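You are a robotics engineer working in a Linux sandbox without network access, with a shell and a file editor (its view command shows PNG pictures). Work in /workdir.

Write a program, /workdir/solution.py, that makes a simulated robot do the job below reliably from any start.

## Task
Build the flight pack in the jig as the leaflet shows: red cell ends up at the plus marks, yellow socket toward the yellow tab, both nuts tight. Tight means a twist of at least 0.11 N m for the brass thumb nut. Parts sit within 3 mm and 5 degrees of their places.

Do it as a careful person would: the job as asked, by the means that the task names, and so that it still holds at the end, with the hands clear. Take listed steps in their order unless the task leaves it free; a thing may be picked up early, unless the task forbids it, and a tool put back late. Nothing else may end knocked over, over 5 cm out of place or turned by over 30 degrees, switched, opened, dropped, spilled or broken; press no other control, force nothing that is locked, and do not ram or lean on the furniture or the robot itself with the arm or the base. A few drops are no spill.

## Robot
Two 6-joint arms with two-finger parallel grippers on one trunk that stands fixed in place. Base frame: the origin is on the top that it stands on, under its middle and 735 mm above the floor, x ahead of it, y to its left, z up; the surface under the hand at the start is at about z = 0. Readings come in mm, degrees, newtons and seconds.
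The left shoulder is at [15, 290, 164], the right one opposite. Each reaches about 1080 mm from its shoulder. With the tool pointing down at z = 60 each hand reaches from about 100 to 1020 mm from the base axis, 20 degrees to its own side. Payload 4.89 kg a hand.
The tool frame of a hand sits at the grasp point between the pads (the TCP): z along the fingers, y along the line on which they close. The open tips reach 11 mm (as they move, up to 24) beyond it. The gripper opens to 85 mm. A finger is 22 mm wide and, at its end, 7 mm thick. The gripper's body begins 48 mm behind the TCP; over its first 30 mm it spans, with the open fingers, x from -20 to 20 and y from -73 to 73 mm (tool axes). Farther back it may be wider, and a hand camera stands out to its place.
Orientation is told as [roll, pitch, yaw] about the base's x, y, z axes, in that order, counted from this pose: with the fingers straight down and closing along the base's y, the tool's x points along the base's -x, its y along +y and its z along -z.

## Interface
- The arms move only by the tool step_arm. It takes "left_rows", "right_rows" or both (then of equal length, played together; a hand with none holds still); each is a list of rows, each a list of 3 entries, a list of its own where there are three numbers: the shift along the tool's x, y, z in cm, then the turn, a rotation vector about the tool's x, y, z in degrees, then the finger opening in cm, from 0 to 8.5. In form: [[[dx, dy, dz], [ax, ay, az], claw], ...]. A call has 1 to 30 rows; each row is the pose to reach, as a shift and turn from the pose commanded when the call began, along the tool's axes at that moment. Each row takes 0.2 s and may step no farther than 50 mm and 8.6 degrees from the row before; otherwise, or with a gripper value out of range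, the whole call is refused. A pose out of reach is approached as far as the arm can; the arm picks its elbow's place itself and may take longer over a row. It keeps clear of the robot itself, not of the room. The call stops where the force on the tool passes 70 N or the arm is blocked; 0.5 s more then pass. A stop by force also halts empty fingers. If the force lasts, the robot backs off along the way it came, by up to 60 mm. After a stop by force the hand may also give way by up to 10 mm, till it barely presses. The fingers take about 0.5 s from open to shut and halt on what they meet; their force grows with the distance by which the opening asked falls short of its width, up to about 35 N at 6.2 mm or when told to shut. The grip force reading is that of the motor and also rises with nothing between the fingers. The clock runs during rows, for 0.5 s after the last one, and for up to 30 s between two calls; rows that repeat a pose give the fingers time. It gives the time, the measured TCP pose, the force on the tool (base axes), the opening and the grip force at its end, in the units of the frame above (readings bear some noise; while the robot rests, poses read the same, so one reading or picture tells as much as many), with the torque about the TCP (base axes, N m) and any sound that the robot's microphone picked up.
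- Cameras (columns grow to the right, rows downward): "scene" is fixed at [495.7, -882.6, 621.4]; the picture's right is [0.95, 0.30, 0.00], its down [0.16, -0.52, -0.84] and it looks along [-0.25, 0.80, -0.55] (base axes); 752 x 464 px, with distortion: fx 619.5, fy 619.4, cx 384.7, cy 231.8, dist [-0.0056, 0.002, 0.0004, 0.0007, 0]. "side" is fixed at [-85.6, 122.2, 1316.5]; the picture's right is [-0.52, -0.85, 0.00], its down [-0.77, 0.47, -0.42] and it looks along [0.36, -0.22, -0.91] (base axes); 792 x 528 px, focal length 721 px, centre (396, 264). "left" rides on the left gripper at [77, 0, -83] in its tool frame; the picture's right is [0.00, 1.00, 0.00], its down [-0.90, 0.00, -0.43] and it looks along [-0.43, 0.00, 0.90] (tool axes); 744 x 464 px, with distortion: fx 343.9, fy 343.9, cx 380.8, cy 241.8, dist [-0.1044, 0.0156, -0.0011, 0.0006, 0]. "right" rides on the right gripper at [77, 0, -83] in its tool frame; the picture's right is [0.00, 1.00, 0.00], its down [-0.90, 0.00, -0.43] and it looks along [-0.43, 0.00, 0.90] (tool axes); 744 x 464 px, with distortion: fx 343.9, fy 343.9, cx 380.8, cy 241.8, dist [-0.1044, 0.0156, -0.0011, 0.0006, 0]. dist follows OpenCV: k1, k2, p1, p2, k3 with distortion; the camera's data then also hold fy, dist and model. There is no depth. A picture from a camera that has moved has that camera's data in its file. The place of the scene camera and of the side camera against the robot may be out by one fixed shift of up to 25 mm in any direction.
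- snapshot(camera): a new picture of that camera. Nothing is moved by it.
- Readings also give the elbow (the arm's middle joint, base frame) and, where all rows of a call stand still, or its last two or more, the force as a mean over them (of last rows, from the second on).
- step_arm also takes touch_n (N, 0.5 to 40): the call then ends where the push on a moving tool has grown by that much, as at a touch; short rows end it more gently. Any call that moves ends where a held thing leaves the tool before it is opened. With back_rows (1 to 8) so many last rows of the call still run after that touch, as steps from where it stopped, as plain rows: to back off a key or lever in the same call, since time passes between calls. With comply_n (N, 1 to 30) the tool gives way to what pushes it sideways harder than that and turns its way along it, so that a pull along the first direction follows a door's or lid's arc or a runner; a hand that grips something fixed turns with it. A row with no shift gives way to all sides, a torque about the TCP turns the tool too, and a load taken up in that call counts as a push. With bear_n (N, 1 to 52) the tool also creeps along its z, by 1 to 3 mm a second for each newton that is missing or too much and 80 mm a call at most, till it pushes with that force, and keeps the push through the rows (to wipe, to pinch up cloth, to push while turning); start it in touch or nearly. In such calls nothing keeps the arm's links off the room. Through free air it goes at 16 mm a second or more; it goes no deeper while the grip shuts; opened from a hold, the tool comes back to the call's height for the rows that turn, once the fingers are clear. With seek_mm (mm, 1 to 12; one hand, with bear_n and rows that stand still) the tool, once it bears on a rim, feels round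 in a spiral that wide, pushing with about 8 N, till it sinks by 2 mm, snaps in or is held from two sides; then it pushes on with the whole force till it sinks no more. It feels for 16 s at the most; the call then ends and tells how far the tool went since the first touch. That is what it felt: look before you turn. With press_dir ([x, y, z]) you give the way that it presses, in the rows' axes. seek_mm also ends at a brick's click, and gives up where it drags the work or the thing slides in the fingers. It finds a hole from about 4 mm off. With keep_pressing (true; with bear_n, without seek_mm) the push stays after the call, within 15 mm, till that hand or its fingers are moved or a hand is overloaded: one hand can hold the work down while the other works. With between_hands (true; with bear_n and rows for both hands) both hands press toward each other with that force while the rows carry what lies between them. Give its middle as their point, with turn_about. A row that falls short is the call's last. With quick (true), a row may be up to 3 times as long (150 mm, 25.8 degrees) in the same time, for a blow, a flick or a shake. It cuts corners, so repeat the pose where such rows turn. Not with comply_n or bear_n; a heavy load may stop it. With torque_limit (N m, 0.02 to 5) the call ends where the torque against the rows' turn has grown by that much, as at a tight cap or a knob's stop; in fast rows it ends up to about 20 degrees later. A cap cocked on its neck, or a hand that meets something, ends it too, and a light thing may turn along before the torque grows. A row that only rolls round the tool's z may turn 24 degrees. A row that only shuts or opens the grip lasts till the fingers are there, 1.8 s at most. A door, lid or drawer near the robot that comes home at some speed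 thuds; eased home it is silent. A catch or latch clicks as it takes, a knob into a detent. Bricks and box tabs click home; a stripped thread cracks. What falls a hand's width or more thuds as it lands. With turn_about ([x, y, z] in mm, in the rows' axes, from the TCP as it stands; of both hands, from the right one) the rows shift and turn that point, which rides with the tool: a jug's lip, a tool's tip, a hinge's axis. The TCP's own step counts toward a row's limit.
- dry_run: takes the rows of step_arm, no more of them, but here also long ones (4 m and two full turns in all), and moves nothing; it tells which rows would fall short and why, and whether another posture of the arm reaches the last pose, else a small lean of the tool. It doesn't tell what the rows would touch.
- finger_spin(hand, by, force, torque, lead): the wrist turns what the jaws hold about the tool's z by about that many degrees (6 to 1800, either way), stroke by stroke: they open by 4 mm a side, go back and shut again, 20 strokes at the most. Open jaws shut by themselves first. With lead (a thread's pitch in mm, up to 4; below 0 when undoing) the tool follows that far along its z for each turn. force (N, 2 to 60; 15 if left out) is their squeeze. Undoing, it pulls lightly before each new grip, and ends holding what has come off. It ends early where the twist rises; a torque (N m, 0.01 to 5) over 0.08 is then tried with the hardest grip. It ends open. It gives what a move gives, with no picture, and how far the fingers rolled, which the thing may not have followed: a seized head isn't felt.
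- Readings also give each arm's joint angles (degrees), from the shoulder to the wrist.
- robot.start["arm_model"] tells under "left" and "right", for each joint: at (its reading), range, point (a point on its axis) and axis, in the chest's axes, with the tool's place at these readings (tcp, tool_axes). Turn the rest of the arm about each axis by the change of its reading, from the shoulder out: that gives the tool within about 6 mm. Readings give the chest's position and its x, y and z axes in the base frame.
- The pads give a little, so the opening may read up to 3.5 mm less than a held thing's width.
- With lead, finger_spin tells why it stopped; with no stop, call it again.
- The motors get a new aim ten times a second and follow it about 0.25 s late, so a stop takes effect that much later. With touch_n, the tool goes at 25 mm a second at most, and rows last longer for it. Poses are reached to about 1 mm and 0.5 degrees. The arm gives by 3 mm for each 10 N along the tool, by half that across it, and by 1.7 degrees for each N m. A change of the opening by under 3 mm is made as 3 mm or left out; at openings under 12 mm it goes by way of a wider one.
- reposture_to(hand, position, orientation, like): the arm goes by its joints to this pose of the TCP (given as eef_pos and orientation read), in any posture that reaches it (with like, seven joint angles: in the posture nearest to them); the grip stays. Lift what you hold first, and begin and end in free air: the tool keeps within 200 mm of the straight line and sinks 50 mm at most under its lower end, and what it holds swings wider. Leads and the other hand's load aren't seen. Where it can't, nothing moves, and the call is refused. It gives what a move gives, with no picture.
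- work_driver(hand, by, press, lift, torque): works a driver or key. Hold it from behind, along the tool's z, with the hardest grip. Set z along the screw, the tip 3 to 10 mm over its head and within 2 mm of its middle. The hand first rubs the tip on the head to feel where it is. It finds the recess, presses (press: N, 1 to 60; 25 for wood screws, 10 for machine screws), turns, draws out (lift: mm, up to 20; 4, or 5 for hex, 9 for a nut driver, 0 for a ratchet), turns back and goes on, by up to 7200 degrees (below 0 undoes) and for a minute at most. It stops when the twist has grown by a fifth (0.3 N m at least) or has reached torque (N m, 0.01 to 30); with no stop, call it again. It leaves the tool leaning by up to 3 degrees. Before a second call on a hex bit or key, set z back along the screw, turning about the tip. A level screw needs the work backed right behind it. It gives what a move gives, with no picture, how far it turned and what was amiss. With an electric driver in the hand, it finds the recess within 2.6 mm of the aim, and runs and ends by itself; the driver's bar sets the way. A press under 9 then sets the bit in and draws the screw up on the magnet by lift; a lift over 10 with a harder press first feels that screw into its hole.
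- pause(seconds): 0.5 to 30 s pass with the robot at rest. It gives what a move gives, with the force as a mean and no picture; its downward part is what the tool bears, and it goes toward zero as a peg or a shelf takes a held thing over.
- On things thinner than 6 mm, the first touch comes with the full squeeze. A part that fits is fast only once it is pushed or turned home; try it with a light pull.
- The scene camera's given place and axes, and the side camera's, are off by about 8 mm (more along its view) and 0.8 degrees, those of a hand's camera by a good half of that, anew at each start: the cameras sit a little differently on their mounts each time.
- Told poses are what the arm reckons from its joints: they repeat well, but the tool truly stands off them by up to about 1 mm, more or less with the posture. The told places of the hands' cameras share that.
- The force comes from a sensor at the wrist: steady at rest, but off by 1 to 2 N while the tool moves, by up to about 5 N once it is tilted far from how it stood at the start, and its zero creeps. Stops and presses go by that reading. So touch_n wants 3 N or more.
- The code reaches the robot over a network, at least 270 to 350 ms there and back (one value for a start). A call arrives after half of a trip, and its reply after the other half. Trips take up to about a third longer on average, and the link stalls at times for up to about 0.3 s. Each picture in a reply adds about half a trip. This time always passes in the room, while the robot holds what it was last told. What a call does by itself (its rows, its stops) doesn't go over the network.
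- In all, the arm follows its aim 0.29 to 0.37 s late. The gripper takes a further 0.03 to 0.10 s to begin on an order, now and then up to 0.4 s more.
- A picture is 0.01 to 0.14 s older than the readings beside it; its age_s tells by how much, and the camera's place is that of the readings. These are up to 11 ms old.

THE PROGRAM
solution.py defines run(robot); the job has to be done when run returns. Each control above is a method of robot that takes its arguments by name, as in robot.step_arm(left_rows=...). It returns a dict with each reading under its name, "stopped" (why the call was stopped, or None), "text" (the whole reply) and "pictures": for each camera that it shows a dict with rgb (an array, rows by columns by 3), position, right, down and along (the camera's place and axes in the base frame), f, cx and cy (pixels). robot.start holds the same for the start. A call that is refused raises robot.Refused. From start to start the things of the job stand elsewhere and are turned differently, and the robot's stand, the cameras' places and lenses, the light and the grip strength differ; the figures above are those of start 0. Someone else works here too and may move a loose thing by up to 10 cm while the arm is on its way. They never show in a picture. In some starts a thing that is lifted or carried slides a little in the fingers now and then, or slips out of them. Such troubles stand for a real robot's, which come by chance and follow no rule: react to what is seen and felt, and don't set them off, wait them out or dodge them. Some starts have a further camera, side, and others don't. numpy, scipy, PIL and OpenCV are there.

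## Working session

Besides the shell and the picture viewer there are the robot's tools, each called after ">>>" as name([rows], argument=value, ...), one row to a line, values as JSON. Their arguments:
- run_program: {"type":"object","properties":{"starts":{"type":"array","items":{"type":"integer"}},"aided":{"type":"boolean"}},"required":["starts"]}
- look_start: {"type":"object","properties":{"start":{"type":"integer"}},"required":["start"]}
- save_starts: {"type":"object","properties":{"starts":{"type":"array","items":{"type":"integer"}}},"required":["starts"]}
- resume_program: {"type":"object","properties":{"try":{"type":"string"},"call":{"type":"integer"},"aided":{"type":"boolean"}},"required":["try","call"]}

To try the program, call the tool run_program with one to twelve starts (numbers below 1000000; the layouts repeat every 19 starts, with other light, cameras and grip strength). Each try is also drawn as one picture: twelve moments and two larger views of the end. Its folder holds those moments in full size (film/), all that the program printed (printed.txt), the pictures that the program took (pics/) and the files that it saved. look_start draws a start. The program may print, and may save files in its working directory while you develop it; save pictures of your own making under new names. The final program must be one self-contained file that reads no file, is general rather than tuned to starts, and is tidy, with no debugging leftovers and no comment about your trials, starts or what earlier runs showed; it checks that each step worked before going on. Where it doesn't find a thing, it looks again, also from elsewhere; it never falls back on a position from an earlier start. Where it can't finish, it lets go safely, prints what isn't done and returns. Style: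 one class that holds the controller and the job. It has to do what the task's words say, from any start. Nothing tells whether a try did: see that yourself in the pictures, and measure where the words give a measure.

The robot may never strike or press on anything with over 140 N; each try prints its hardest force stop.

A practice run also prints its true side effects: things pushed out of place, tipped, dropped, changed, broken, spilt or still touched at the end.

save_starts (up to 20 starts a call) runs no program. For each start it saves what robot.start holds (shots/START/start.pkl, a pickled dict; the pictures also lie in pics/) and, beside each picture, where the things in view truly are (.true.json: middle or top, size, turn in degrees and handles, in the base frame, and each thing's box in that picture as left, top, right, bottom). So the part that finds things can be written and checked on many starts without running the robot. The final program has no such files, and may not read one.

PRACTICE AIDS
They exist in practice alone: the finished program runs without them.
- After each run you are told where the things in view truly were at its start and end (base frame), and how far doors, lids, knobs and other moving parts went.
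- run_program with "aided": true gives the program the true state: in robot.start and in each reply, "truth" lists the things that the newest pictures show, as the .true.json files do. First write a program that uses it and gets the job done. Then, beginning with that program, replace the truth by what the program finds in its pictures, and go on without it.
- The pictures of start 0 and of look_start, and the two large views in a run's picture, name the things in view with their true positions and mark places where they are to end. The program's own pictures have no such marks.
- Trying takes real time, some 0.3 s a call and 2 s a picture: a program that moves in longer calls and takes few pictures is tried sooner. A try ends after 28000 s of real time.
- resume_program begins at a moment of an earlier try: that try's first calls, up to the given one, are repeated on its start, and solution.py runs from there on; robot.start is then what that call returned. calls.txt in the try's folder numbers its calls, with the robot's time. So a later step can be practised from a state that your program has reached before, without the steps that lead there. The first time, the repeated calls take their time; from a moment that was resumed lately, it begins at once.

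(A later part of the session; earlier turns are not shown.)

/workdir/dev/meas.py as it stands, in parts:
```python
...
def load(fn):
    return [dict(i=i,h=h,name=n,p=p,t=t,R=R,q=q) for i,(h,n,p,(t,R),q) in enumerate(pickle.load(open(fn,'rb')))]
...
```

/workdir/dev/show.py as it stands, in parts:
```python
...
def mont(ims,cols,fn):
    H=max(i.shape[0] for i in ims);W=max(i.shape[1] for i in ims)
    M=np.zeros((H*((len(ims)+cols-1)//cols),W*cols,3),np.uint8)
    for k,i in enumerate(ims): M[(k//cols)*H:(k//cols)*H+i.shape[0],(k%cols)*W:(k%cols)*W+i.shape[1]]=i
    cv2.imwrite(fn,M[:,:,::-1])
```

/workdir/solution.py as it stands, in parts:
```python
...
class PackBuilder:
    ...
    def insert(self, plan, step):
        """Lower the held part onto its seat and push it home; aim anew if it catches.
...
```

>>> run_program(starts=[4038,4039,4040,4041,4042,4043,4044,4045,4046,4048])

```text
start 4038: the program ran to its end; ended at 974 s after 329 calls; force stops 0; side effects: none; picture: runs/042_start4038/film.png
truly, at the start (base frame, mm): black cell carrier middle [207.0, -179.0, 49.0], turned 23.0 degrees; green contact board middle [301.0, -341.0, 8.0], turned -66.0 degrees; orange pack cover middle [473.0, -82.0, 38.0], turned 85.0 degrees; green lithium cell middle [277.0, 156.0, 35.0], turned -91.0 degrees; green lithium cell middle [329.0, 69.0, 40.0], turned -36.0 degrees; green lithium cell middle [476.0, 118.0, 35.0], turned -28.0 degrees; green lithium cell middle [333.0, 17.0, 40.0], turned 64.0 degrees; green lithium cell middle [383.0, 234.0, 35.0], turned -84.0 degrees; green lithium cell middle [392.0, 22.0, 40.0], turned 164.0 degrees; brass thumb nut middle [315.0, -59.0, 9.0], turned 86.0 degrees; brass thumb nut middle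 [218.0, -68.0, 9.0], turned 74.0 degrees; leaflet middle [638.0, -224.0, 133.0], turned -90.0 degrees; blue cell stand middle [359.0, 71.0, 12.0], turned -86.0 degrees
truly, at the end (base frame, mm): black cell carrier middle [380.0, -156.0, 61.0], turned -91.0 degrees; green contact board middle [380.0, -150.0, 95.0], turned -91.0 degrees; orange pack cover middle [380.0, -150.0, 61.0], turned -91.0 degrees; green lithium cell middle [391.0, -150.0, 52.0], turned -101.0 degrees; green lithium cell middle [368.0, -150.0, 52.0], turned -6.0 degrees; green lithium cell middle [368.0, -173.0, 52.0], turned -2.0 degrees; green lithium cell middle [392.0, -127.0, 52.0], turned 116.0 degrees; green lithium cell middle [369.0, -127.0, 52.0], turned -144.0 degrees; green lithium cell middle [391.0, -173.0, 52.0], turned 172.0 degrees; brass thumb nut middle [380.0, -194.0, 108.0], turned 102.0 degrees; brass thumb nut middle [380.0, -107.0, 108.0], turned 29.0 degrees
The pack is built and both nuts are tight.

start 4039: the program ran to its end; ended at 1601 s after 584 calls; force stops 0; side effects: none; picture: runs/042_start4039/film.png
truly, at the start (base frame, mm): black cell carrier middle [158.0, -301.0, 49.0], turned 157.0 degrees; green contact board middle [494.0, -152.0, 8.0], turned -46.0 degrees; orange pack cover middle [478.0, -306.0, 38.0], turned -91.0 degrees; green lithium cell middle [344.0, 279.0, 10.0], turned -2.0 degrees; green lithium cell middle [325.0, 166.0, 40.0], turned -45.0 degrees; green lithium cell middle [487.0, 176.0, 35.0], turned 63.0 degrees; green lithium cell middle [321.0, 114.0, 40.0], turned 55.0 degrees; green lithium cell middle [380.0, 276.0, 10.0], turned -1.0 degrees; green lithium cell middle [381.0, 109.0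, 40.0], turned 155.0 degrees; brass thumb nut middle [316.0, -76.0, 9.0], turned -80.0 degrees; brass thumb nut middle [247.0, -15.0, 9.0], turned -167.0 degrees; leaflet middle [701.0, -30.0, 133.0], turned -94.0 degrees; blue cell stand middle [355.0, 164.0, 12.0], turned -95.0 degrees
truly, at the end (base frame, mm): black cell carrier middle [380.0, -55.0, 61.0], turned -90.0 degrees; green contact board middle [380.0, -50.0, 95.0], turned -90.0 degrees; orange pack cover middle [380.0, -49.0, 61.0], turned -90.0 degrees; green lithium cell middle [369.0, -73.0, 52.0], turned -167.0 degrees; green lithium cell middle [392.0, -73.0, 52.0], turned -117.0 degrees; green lithium cell middle [392.0, -50.0, 52.0], turned 39.0 degrees; green lithium cell middle [392.0, -26.0, 52.0], turned 33.0 degrees; green lithium cell middle [368.0, -27.0, 52.0], turned -11.0 degrees; green lithium cell middle [368.0, -50.0, 52.0], turned 147.0 degrees; brass thumb nut middle [380.0, -93.0, 108.0], turned -107.0 degrees; brass thumb nut middle [380.0, -6.0, 108.0], turned 162.0 degrees
While fitting the red-up cell: the red-up cell has slipped out of the fingers.
While fitting the red-up cell: the red-up cell has slipped out of the fingers.
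While fitting the board: the board is not where it was seen.
The pack is built and both nuts are tight.

start 4040: the program ran to its end; ended at 1023 s after 354 calls; force stops 0; side effects: none; picture: runs/042_start4040/film.png
truly, at the start (base frame, mm): black cell carrier middle [209.0, -148.0, 49.0], turned 139.0 degrees; green contact board middle [391.0, -220.0, 8.0], turned -32.0 degrees; orange pack cover middle [454.0, -376.0, 38.0], turned 104.0 degrees; green lithium cell middle [438.0, 231.0, 10.0], turned -104.0 degrees; green lithium cell middle [238.0, 211.0, 40.0], turned -48.0 degrees; green lithium cell middle [362.0, 267.0, 10.0], turned 96.0 degrees; green lithium cell middle [231.0, 159.0, 40.0], turned 52.0 degrees; green lithium cell middle [469.0, 322.0, 35.0], turned 158.0 degrees; green lithium cell middle [290.0, 151.0, 40.0], turned 152.0 degrees; brass thumb nut middle [232.0, 4.0, 9.0], turned 16.0 degrees; brass thumb nut middle [271.0, -11.0, 9.0], turned -116.0 degrees; leaflet middle [615.0, -4.0, 133.0], turned -102.0 degrees; blue cell stand middle [267.0, 207.0, 12.0], turned -98.0 degrees
truly, at the end (base frame, mm): black cell carrier middle [380.0, -56.0, 61.0], turned -90.0 degrees; green contact board middle [380.0, -51.0, 95.0], turned -90.0 degrees; orange pack cover middle [381.0, -50.0, 61.0], turned -90.0 degrees; green lithium cell middle [368.0, -27.0, 52.0], turned 132.0 degrees; green lithium cell middle [392.0, -27.0, 52.0], turned -79.0 degrees; green lithium cell middle [369.0, -74.0, 52.0], turned -56.0 degrees; green lithium cell middle [368.0, -51.0, 52.0], turned 34.0 degrees; green lithium cell middle [391.0, -51.0, 52.0], turned 102.0 degrees; green lithium cell middle [392.0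, -73.0, 52.0], turned 103.0 degrees; brass thumb nut middle [380.0, -7.0, 108.0], turned 3.0 degrees; brass thumb nut middle [380.0, -94.0, 108.0], turned -147.0 degrees
The pack is built and both nuts are tight.

start 4041: the program ran to its end; ended at 1041 s after 369 calls; force stops 0; side effects: none; picture: runs/042_start4041/film.png
truly, at the start (base frame, mm): black cell carrier middle [428.0, -64.0, 49.0], turned -113.0 degrees; green contact board middle [304.0, -280.0, 8.0], turned 67.0 degrees; orange pack cover middle [452.0, -232.0, 38.0], turned 173.0 degrees; green lithium cell middle [224.0, 181.0, 35.0], turned -84.0 degrees; green lithium cell middle [296.0, 231.0, 40.0], turned -42.0 degrees; green lithium cell middle [457.0, 133.0, 35.0], turned -117.0 degrees; green lithium cell middle [294.0, 179.0, 40.0], turned 58.0 degrees; green lithium cell middle [242.0, 230.0, 35.0], turned 30.0 degrees; green lithium cell middle [354.0, 177.0, 40.0], turned 158.0 degrees; brass thumb nut middle [165.0, 81.0, 9.0], turned -146.0 degrees; brass thumb nut middle [213.0, -103.0, 9.0], turned 111.0 degrees; leaflet middle [609.0, 118.0, 133.0], turned -91.0 degrees; blue cell stand middle [326.0, 230.0, 12.0], turned -92.0 degrees
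truly, at the end (base frame, mm): black cell carrier middle [330.0, -5.0, 61.0], turned -91.0 degrees; green contact board middle [330.0, 0.0, 95.0], turned -90.0 degrees; orange pack cover middle [330.0, 0.0, 61.0], turned -91.0 degrees; green lithium cell middle [318.0, 23.0, 52.0], turned -136.0 degrees; green lithium cell middle [342.0, 23.0, 52.0], turned -77.0 degrees; green lithium cell middle [318.0, -23.0, 52.0], turned 164.0 degrees; green lithium cell middle [319.0, 0.0, 52.0], turned 35.0 degrees; green lithium cell middle [342.0, 0.0, 52.0], turned 0.0 degrees; green lithium cell middle [342.0, -23.0, 52.0], turned 107.0 degrees; brass thumb nut middle [330.0, 44.0, 108.0], turned 179.0 degrees; brass thumb nut middle [330.0, -43.0, 108.0], turned 85.0 degrees
While fitting the nut: the nut is not where it was seen.
The pack is built and both nuts are tight.

start 4042: the program ran to its end; ended at 967 s after 331 calls; force stops 0; side effects: none; picture: runs/042_start4042/film.png
truly, at the start (base frame, mm): black cell carrier middle [334.0, -136.0, 49.0], turned 102.0 degrees; green contact board middle [477.0, 47.0, 8.0], turned 114.0 degrees; orange pack cover middle [526.0, -237.0, 38.0], turned -137.0 degrees; green lithium cell middle [233.0, 174.0, 35.0], turned -164.0 degrees; green lithium cell middle [355.0, 266.0, 40.0], turned -33.0 degrees; green lithium cell middle [541.0, 217.0, 35.0], turned 82.0 degrees; green lithium cell middle [362.0, 214.0, 40.0], turned 67.0 degrees; green lithium cell middle [486.0, 397.0, 35.0], turned -166.0 degrees; green lithium cell middle [422.0, 222.0, 40.0], turned 167.0 degrees; brass thumb nut middle [242.0, -13.0, 9.0], turned 70.0 degrees; brass thumb nut middle [276.0, 70.0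, 9.0], turned 86.0 degrees; leaflet middle [700.0, 85.0, 133.0], turned -87.0 degrees; blue cell stand middle [385.0, 270.0, 12.0], turned -83.0 degrees
truly, at the end (base frame, mm): black cell carrier middle [380.0, 44.0, 61.0], turned -91.0 degrees; green contact board middle [380.0, 50.0, 95.0], turned -90.0 degrees; orange pack cover middle [380.0, 50.0, 61.0], turned -90.0 degrees; green lithium cell middle [391.0, 50.0, 52.0], turned -178.0 degrees; green lithium cell middle [391.0, 73.0, 52.0], turned -63.0 degrees; green lithium cell middle [368.0, 27.0, 52.0], turned -8.0 degrees; green lithium cell middle [369.0, 50.0, 52.0], turned 33.0 degrees; green lithium cell middle [368.0, 73.0, 52.0], turned 101.0 degrees; green lithium cell middle [391.0, 27.0, 52.0], turned 103.0 degrees; brass thumb nut middle [380.0, 6.0, 108.0], turned 44.0 degrees; brass thumb nut middle [380.0, 93.0, 108.0], turned 68.0 degrees
The pack is built and both nuts are tight.

start 4043: the program ran to its end; ended at 927 s after 317 calls; force stops 0; side effects: none; picture: runs/042_start4043/film.png
truly, at the start (base frame, mm): black cell carrier middle [152.0, -18.0, 49.0], turned -13.0 degrees; green contact board middle [162.0, -230.0, 8.0], turned -48.0 degrees; orange pack cover middle [430.0, -122.0, 38.0], turned -152.0 degrees; green lithium cell middle [297.0, 425.0, 35.0], turned -156.0 degrees; green lithium cell middle [289.0, 212.0, 40.0], turned -26.0 degrees; green lithium cell middle [453.0, 216.0, 35.0], turned -117.0 degrees; green lithium cell middle [301.0, 162.0, 40.0], turned 74.0 degrees; green lithium cell middle [307.0, 366.0, 35.0], turned -68.0 degrees; green lithium cell middle [360.0, 177.0, 40.0], turned 174.0 degrees; brass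 thumb nut middle [173.0, 50.0, 9.0], turned 78.0 degrees; brass thumb nut middle [211.0, 72.0, 9.0], turned 30.0 degrees; leaflet middle [681.0, 80.0, 133.0], turned -83.0 degrees; blue cell stand middle [318.0, 220.0, 12.0], turned -76.0 degrees
truly, at the end (base frame, mm): black cell carrier middle [380.0, 44.0, 61.0], turned -91.0 degrees; green contact board middle [380.0, 50.0, 95.0], turned -91.0 degrees; orange pack cover middle [380.0, 50.0, 61.0], turned -90.0 degrees; green lithium cell middle [368.0, 27.0, 52.0], turned 70.0 degrees; green lithium cell middle [392.0, 73.0, 52.0], turned -41.0 degrees; green lithium cell middle [368.0, 73.0, 52.0], turned -175.0 degrees; green lithium cell middle [369.0, 50.0, 52.0], turned 57.0 degrees; green lithium cell middle [391.0, 50.0, 52.0], turned -125.0 degrees; green lithium cell middle [391.0, 27.0, 52.0], turned 116.0 degrees; brass thumb nut middle [380.0, 6.0, 108.0], turned 68.0 degrees; brass thumb nut middle [380.0, 93.0, 108.0], turned 1.0 degrees
The pack is built and both nuts are tight.

start 4044: the program ran to its end; ended at 1301 s after 437 calls; force stops 0; side effects: none; picture: runs/042_start4044/film.png
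truly, at the start (base frame, mm): black cell carrier middle [258.0, -175.0, 49.0], turned -127.0 degrees; green contact board middle [442.0, -36.0, 8.0], turned 174.0 degrees; orange pack cover middle [448.0, -185.0, 38.0], turned 135.0 degrees; green lithium cell middle [244.0, 380.0, 35.0], turned -14.0 degrees; green lithium cell middle [195.0, 198.0, 40.0], turned -11.0 degrees; green lithium cell middle [304.0, 352.0, 35.0], turned 41.0 degrees; green lithium cell middle [220.0, 153.0, 40.0], turned 89.0 degrees; green lithium cell middle [223.0, 273.0, 40.0], turned 139.0 degrees; green lithium cell middle [273.0, 182.0, 40.0], turned -171.0 degrees; brass thumb nut middle [230.0, 47.0, 9.0], turned -17.0 degrees; brass thumb nut middle [151.0, -77.0, 9.0], turned 37.0 degrees; leaflet middle [633.0, -8.0, 133.0], turned -89.0 degrees; blue cell stand middle [222.0, 213.0, 12.0], turned -61.0 degrees
truly, at the end (base frame, mm): black cell carrier middle [330.0, 45.0, 61.0], turned -90.0 degrees; green contact board middle [330.0, 50.0, 95.0], turned -90.0 degrees; orange pack cover middle [330.0, 51.0, 61.0], turned -90.0 degrees; green lithium cell middle [319.0, 74.0, 52.0], turned -84.0 degrees; green lithium cell middle [342.0, 73.0, 52.0], turned -12.0 degrees; green lithium cell middle [319.0, 27.0, 52.0], turned 104.0 degrees; green lithium cell middle [319.0, 50.0, 52.0], turned 82.0 degrees; green lithium cell middle [342.0, 50.0, 52.0], turned 90.0 degrees; green lithium cell middle [342.0, 27.0, 52.0], turned 138.0 degrees; brass thumb nut middle [330.0, 94.0, 108.0], turned -28.0 degrees; brass thumb nut middle [330.0, 7.0, 108.0], turned -3.0 degrees
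While fitting the red-up cell: the red-up cell has slipped out of the fingers.
While fitting the red-up cell: the red-up cell is not where it was seen.
The pack is built and both nuts are tight.

start 4045: the program ran to its end; ended at 1182 s after 443 calls; force stops 0; side effects: none; picture: runs/042_start4045/film.png
truly, at the start (base frame, mm): black cell carrier middle [256.0, -215.0, 49.0], turned -25.0 degrees; green contact board middle [472.0, -341.0, 8.0], turned 122.0 degrees; orange pack cover middle [486.0, -173.0, 38.0], turned -81.0 degrees; green lithium cell middle [173.0, 208.0, 11.0], turned 34.0 degrees; green lithium cell middle [240.0, 105.0, 40.0], turned -19.0 degrees; green lithium cell middle [296.0, 126.0, 40.0], turned 31.0 degrees; green lithium cell middle [258.0, 56.0, 40.0], turned 81.0 degrees; green lithium cell middle [412.0, 37.0, 35.0], turned 109.0 degrees; green lithium cell middle [314.0, 77.0, 40.0], turned -179.0 degrees; brass thumb nut middle [189.0, -100.0, 9.0], turned 111.0 degrees; brass thumb nut middle [359.0, -207.0, 9.0], turned 171.0 degrees; leaflet middle [659.0, -18.0, 133.0], turned -84.0 degrees
truly, at the end (base frame, mm): black cell carrier middle [380.0, -105.0, 61.0], turned -91.0 degrees; green contact board middle [380.0, -100.0, 95.0], turned -91.0 degrees; orange pack cover middle [380.0, -100.0, 61.0], turned -91.0 degrees; green lithium cell middle [368.0, -123.0, 52.0], turned -48.0 degrees; green lithium cell middle [392.0, -77.0, 52.0], turned -35.0 degrees; green lithium cell middle [391.0, -100.0, 52.0], turned 12.0 degrees; green lithium cell middle [369.0, -100.0, 52.0], turned 86.0 degrees; green lithium cell middle [368.0, -77.0, 52.0], turned 72.0 degrees; green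 lithium cell middle [391.0, -123.0, 52.0], turned -179.0 degrees; brass thumb nut middle [380.0, -56.0, 108.0], turned 74.0 degrees; brass thumb nut middle [380.0, -143.0, 108.0], turned 163.0 degrees
While fitting the red-down cell: the red-down cell has slipped out of the fingers.
The pack is built and both nuts are tight.

start 4046: the program ran to its end; ended at 986 s after 327 calls; force stops 0; side effects: none; picture: runs/042_start4046/film.png
truly, at the start (base frame, mm): black cell carrier middle [525.0, -286.0, 49.0], turned 3.0 degrees; green contact board middle [264.0, -109.0, 8.0], turned 128.0 degrees; orange pack cover middle [499.0, 15.0, 38.0], turned -3.0 degrees; green lithium cell middle [261.0, 289.0, 35.0], turned -106.0 degrees; green lithium cell middle [333.0, 245.0, 40.0], turned -44.0 degrees; green lithium cell middle [534.0, 246.0, 35.0], turned 121.0 degrees; green lithium cell middle [329.0, 193.0, 40.0], turned 56.0 degrees; green lithium cell middle [364.0, 364.0, 35.0], turned 130.0 degrees; green lithium cell middle [389.0, 188.0, 40.0], turned 156.0 degrees; brass thumb nut middle [187.0, 138.0, 9.0], turned -94.0 degrees; brass thumb nut middle [291.0, -12.0, 9.0], turned 2.0 degrees; leaflet middle [715.0, 49.0, 133.0], turned -90.0 degrees; blue cell stand middle [363.0, 242.0, 12.0], turned -94.0 degrees
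truly, at the end (base frame, mm): black cell carrier middle [380.0, 44.0, 61.0], turned -90.0 degrees; green contact board middle [380.0, 50.0, 95.0], turned -90.0 degrees; orange pack cover middle [380.0, 50.0, 61.0], turned -90.0 degrees; green lithium cell middle [368.0, 73.0, 52.0], turned -180.0 degrees; green lithium cell middle [392.0, 73.0, 52.0], turned -63.0 degrees; green lithium cell middle [369.0, 26.0, 52.0], turned 15.0 degrees; green lithium cell middle [369.0, 49.0, 52.0], turned 34.0 degrees; green lithium cell middle [392.0, 50.0, 52.0], turned 77.0 degrees; green lithium cell middle [392.0, 26.0, 52.0], turned 94.0 degrees; brass thumb nut middle [380.0, 93.0, 108.0], turned -100.0 degrees; brass thumb nut middle [380.0, 6.0, 108.0], turned -16.0 degrees
The pack is built and both nuts are tight.

start 4048: the program ran to its end; ended at 1231 s after 420 calls; force stops 0; side effects: none; picture: runs/042_start4048/film.png
truly, at the start (base frame, mm): black cell carrier middle [137.0, -144.0, 49.0], turned -170.0 degrees; green contact board middle [455.0, -191.0, 8.0], turned 135.0 degrees; orange pack cover middle [390.0, -352.0, 38.0], turned 61.0 degrees; green lithium cell middle [348.0, 289.0, 35.0], turned 43.0 degrees; green lithium cell middle [255.0, 123.0, 40.0], turned -42.0 degrees; green lithium cell middle [470.0, 106.0, 35.0], turned -76.0 degrees; green lithium cell middle [253.0, 71.0, 40.0], turned 58.0 degrees; green lithium cell middle [324.0, 231.0, 10.0], turned 177.0 degrees; green lithium cell middle [313.0, 69.0, 40.0], turned 158.0 degrees; brass thumb nut middle [261.0, -88.0, 9.0], turned -151.0 degrees; brass thumb nut middle [189.0, -36.0, 9.0], turned -123.0 degrees; leaflet middle [639.0, -102.0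, 133.0], turned -94.0 degrees; blue cell stand middle [285.0, 122.0, 12.0], turned -92.0 degrees
truly, at the end (base frame, mm): black cell carrier middle [330.0, -106.0, 61.0], turned -91.0 degrees; green contact board middle [330.0, -100.0, 95.0], turned -91.0 degrees; orange pack cover middle [330.0, -100.0, 61.0], turned -91.0 degrees; green lithium cell middle [341.0, -100.0, 52.0], turned 9.0 degrees; green lithium cell middle [342.0, -77.0, 52.0], turned -57.0 degrees; green lithium cell middle [319.0, -77.0, 52.0], turned -128.0 degrees; green lithium cell middle [319.0, -100.0, 52.0], turned 85.0 degrees; green lithium cell middle [318.0, -123.0, 52.0], turned -170.0 degrees; green lithium cell middle [342.0, -123.0, 52.0], turned 146.0 degrees; brass thumb nut middle [330.0, -144.0, 108.0], turned -153.0 degrees; brass thumb nut middle [330.0, -57.0, 108.0], turned -150.0 degrees
While fitting the carrier: the carrier has slipped out of the fingers.
While fitting the carrier: the carrier has slipped out of the fingers.
The pack is built and both nuts are tight.
```

```bash
cd /workdir; cmp solution.py final_v2.py && echo "solution.py is the tried final build"; cmp solution.py runs/042_start4048/solution.py && echo same as run; python3 dev/six.py 042_4038:380:-150 042_4039:380:-50 042_4040:380:-50 042_4041:330:0 042_4042:380:50 042_4043:380:50 042_4044:330:50 042_4045:380:-100 042_4046:380:50 042_4048:330:-100; cp v/a.png v/b.png
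python3 - <<'EOF'
import glob,json,cv2,sys,numpy as np
sys.path.insert(0,'/workdir/dev'); from show import mont
ims=[]
for f in sorted(glob.glob('/workdir/runs/041_start4037/pics/*_[lr]*.json')):
    c=json.load(open(f)); n=int(f.split('/')[-1][:3]); p=np.array(c['position'])
    if 325<n<420 and p[2]<260 and np.hypot(p[0]-330,p[1])<125:
        im=cv2.resize(cv2.imread(f[:-4]+'png')[...,::-1],None,fx=.55,fy=.55,interpolation=cv2.INTER_AREA); cv2.putText(im,f"4037 {n}",(3,14),0,.5,(0,0,255),1); ims.append(im)
print(len(ims)); mont(ims[:12],4,'/workdir/v/a.png')
ims=[]
for r in sorted(glob.glob('/workdir/runs/042_*')):
    im=cv2.imread(r+'/film.png')[600:,:,::-1]; im=cv2.resize(im,None,fx=.62,fy=.62,interpolation=cv2.INTER_AREA); cv2.putText(im,r[-4:],(3,16),0,.6,(0,255,255),2); ims.append(im)
mont(ims,2,'/workdir/v/c.png')
EOF
grep -c slipped runs/04[12]_*/printed.txt | tr '\n' ' '; echo; cat runs/04[12]_*/printed.txt | sed 's/.*: //' | sort | uniq -c
```

```text
solution.py is the tried final build
same as run
11
runs/041_start4028/printed.txt:0 runs/041_start4029/printed.txt:0 runs/041_start4030/printed.txt:0 runs/041_start4031/printed.txt:1 runs/041_start4032/printed.txt:0 runs/041_start4033/printed.txt:1 runs/041_start4034/printed.txt:1 runs/041_start4035/printed.txt:0 runs/041_start4036/printed.txt:2 runs/041_start4037/printed.txt:1 runs/042_start4038/printed.txt:0 runs/042_start4039/printed.txt:2 runs/042_start4040/printed.txt:0 runs/042_start4041/printed.txt:0 runs/042_start4042/printed.txt:0 runs/042_start4043/printed.txt:0 runs/042_start4044/printed.txt:1 runs/042_start4045/printed.txt:1 runs/042_start4046/printed.txt:0 runs/042_start4048/printed.txt:2 
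     20 The pack is built and both nuts are tight.
      1 the board is not where it was seen.
      2 the carrier has slipped out of the fingers.
      2 the nut is not where it was seen.
      1 the red-down cell does not show in its seat.
      5 the red-down cell has slipped out of the fingers.
      1 the red-down cell is not where it was seen.
      5 the red-up cell has slipped out of the fingers.
      1 the red-up cell is not where it was seen.
```

View /workdir/v/b.png

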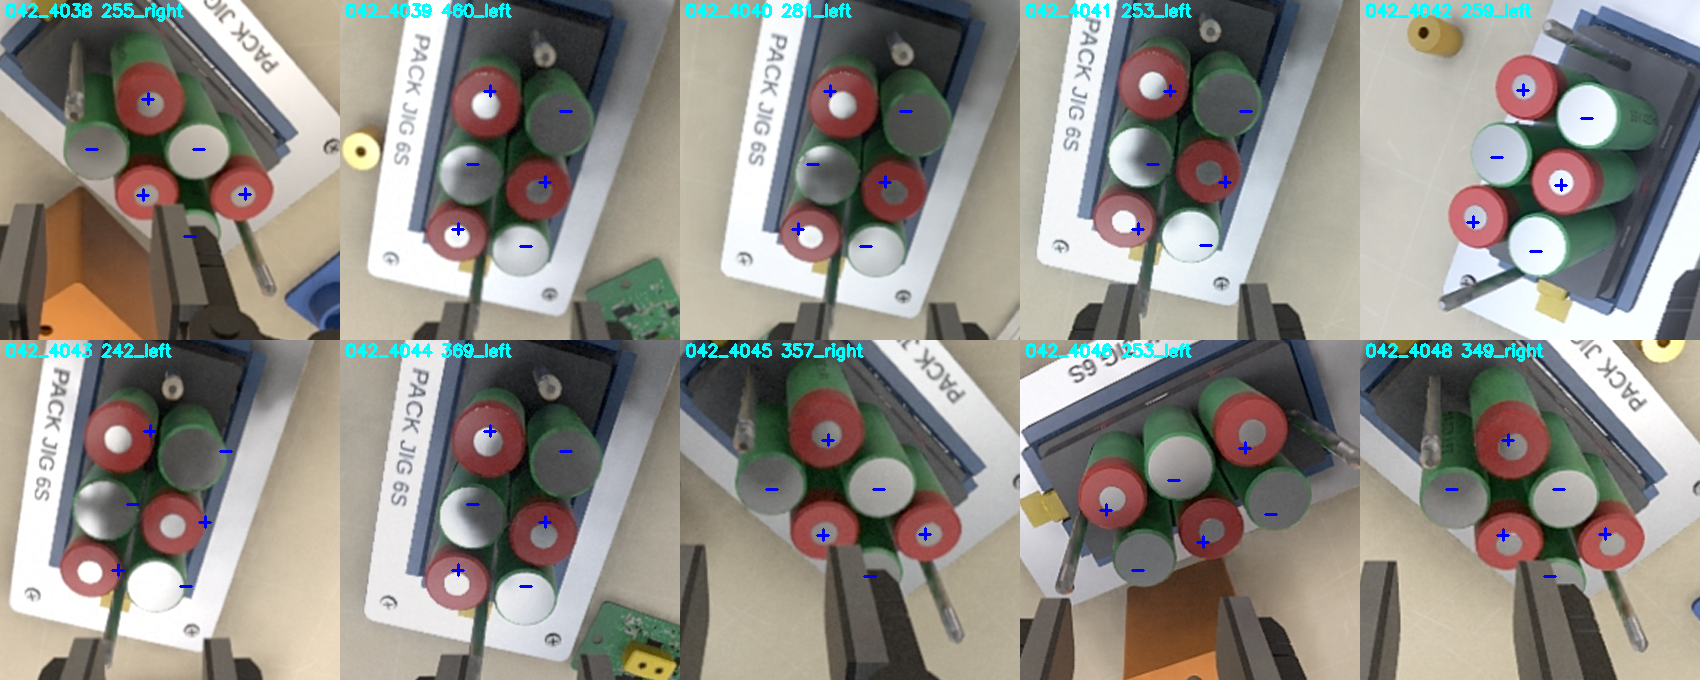

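View /workdir/v/a.png

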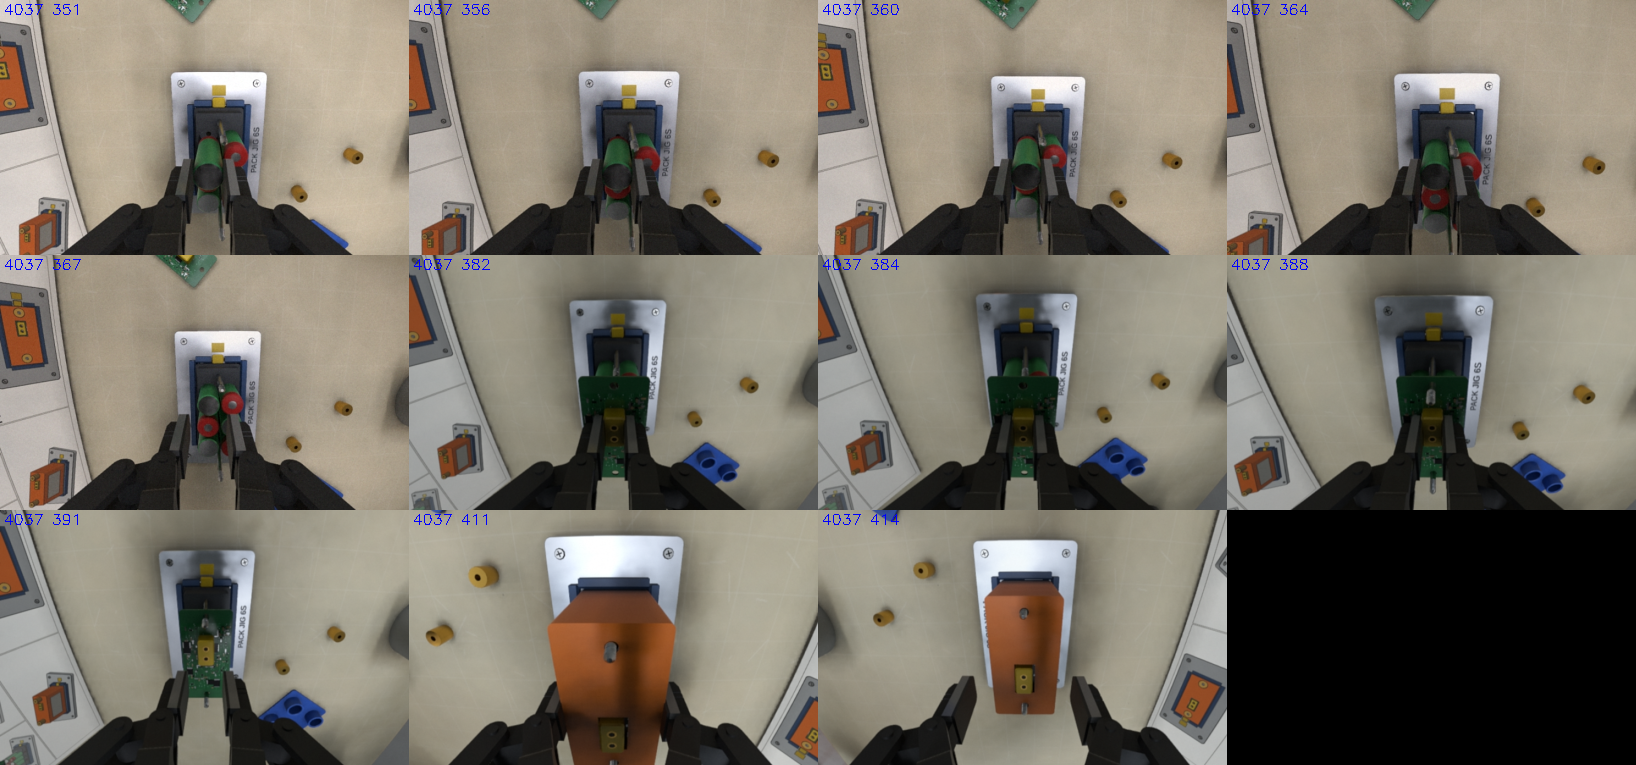

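View /workdir/v/c.png

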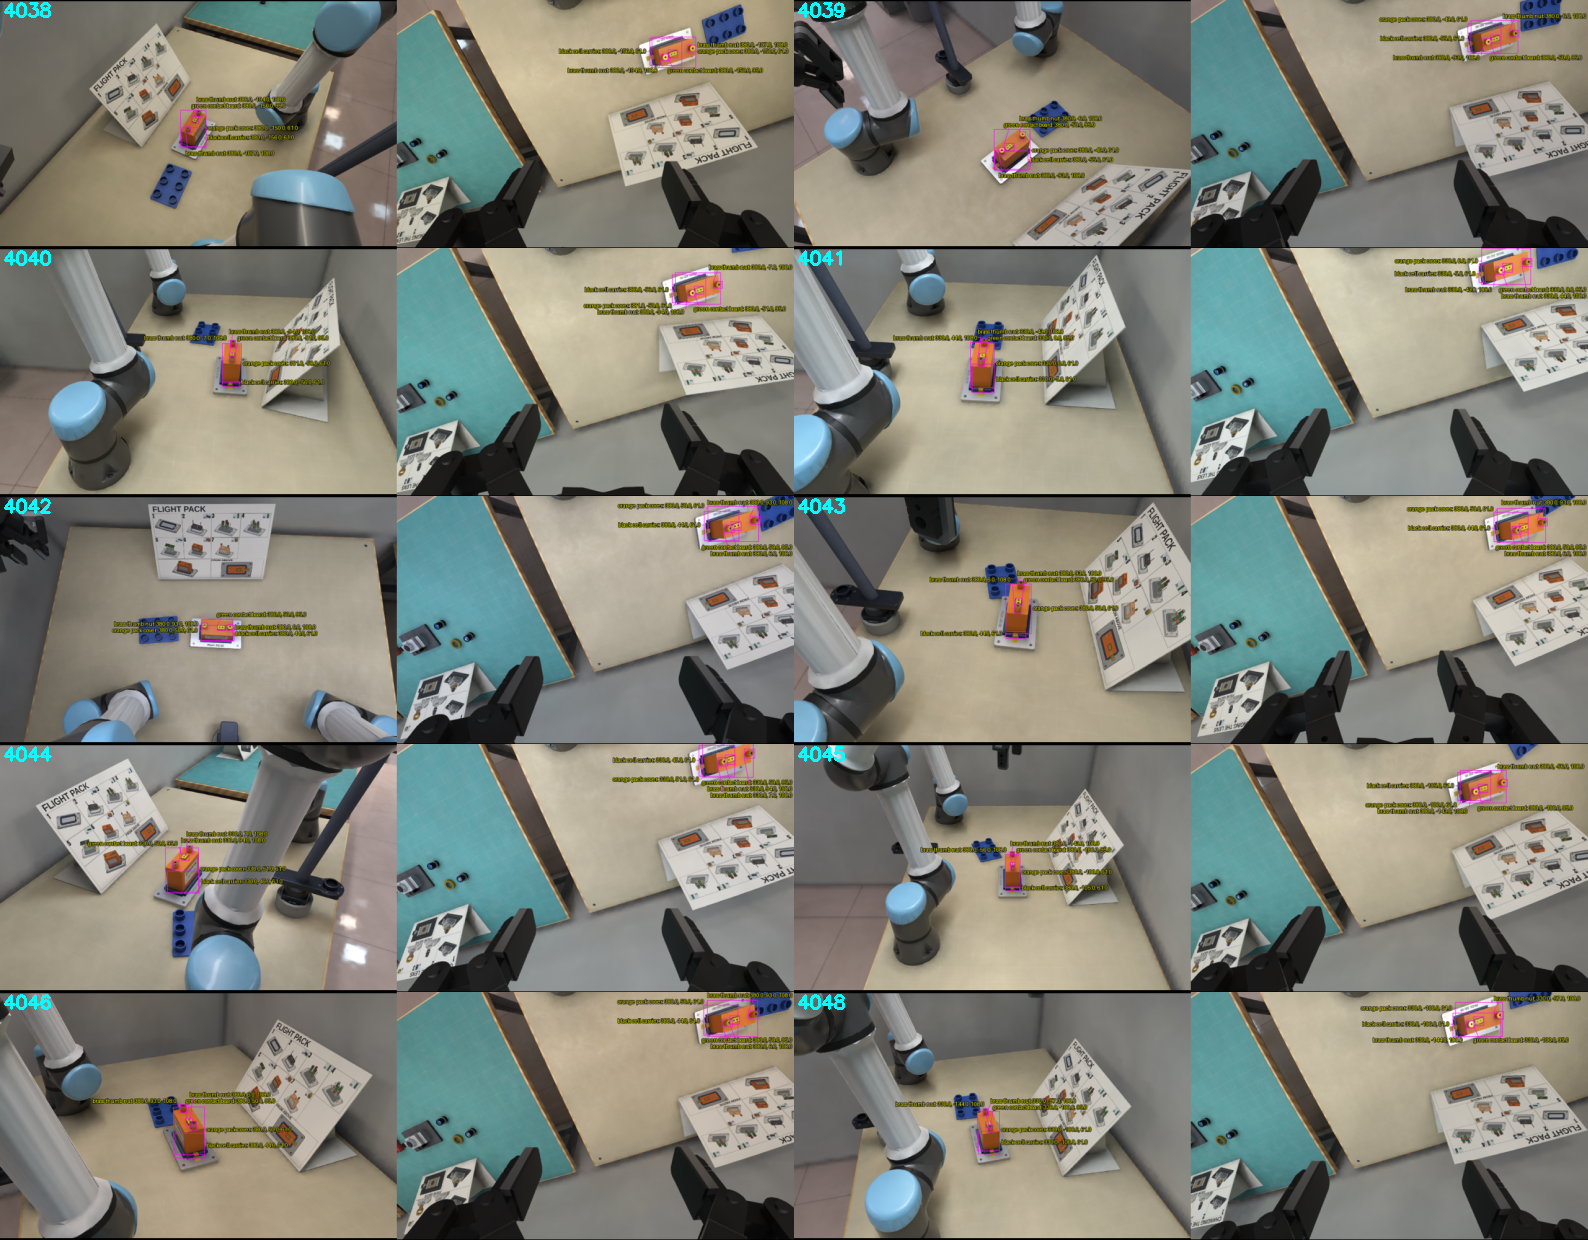

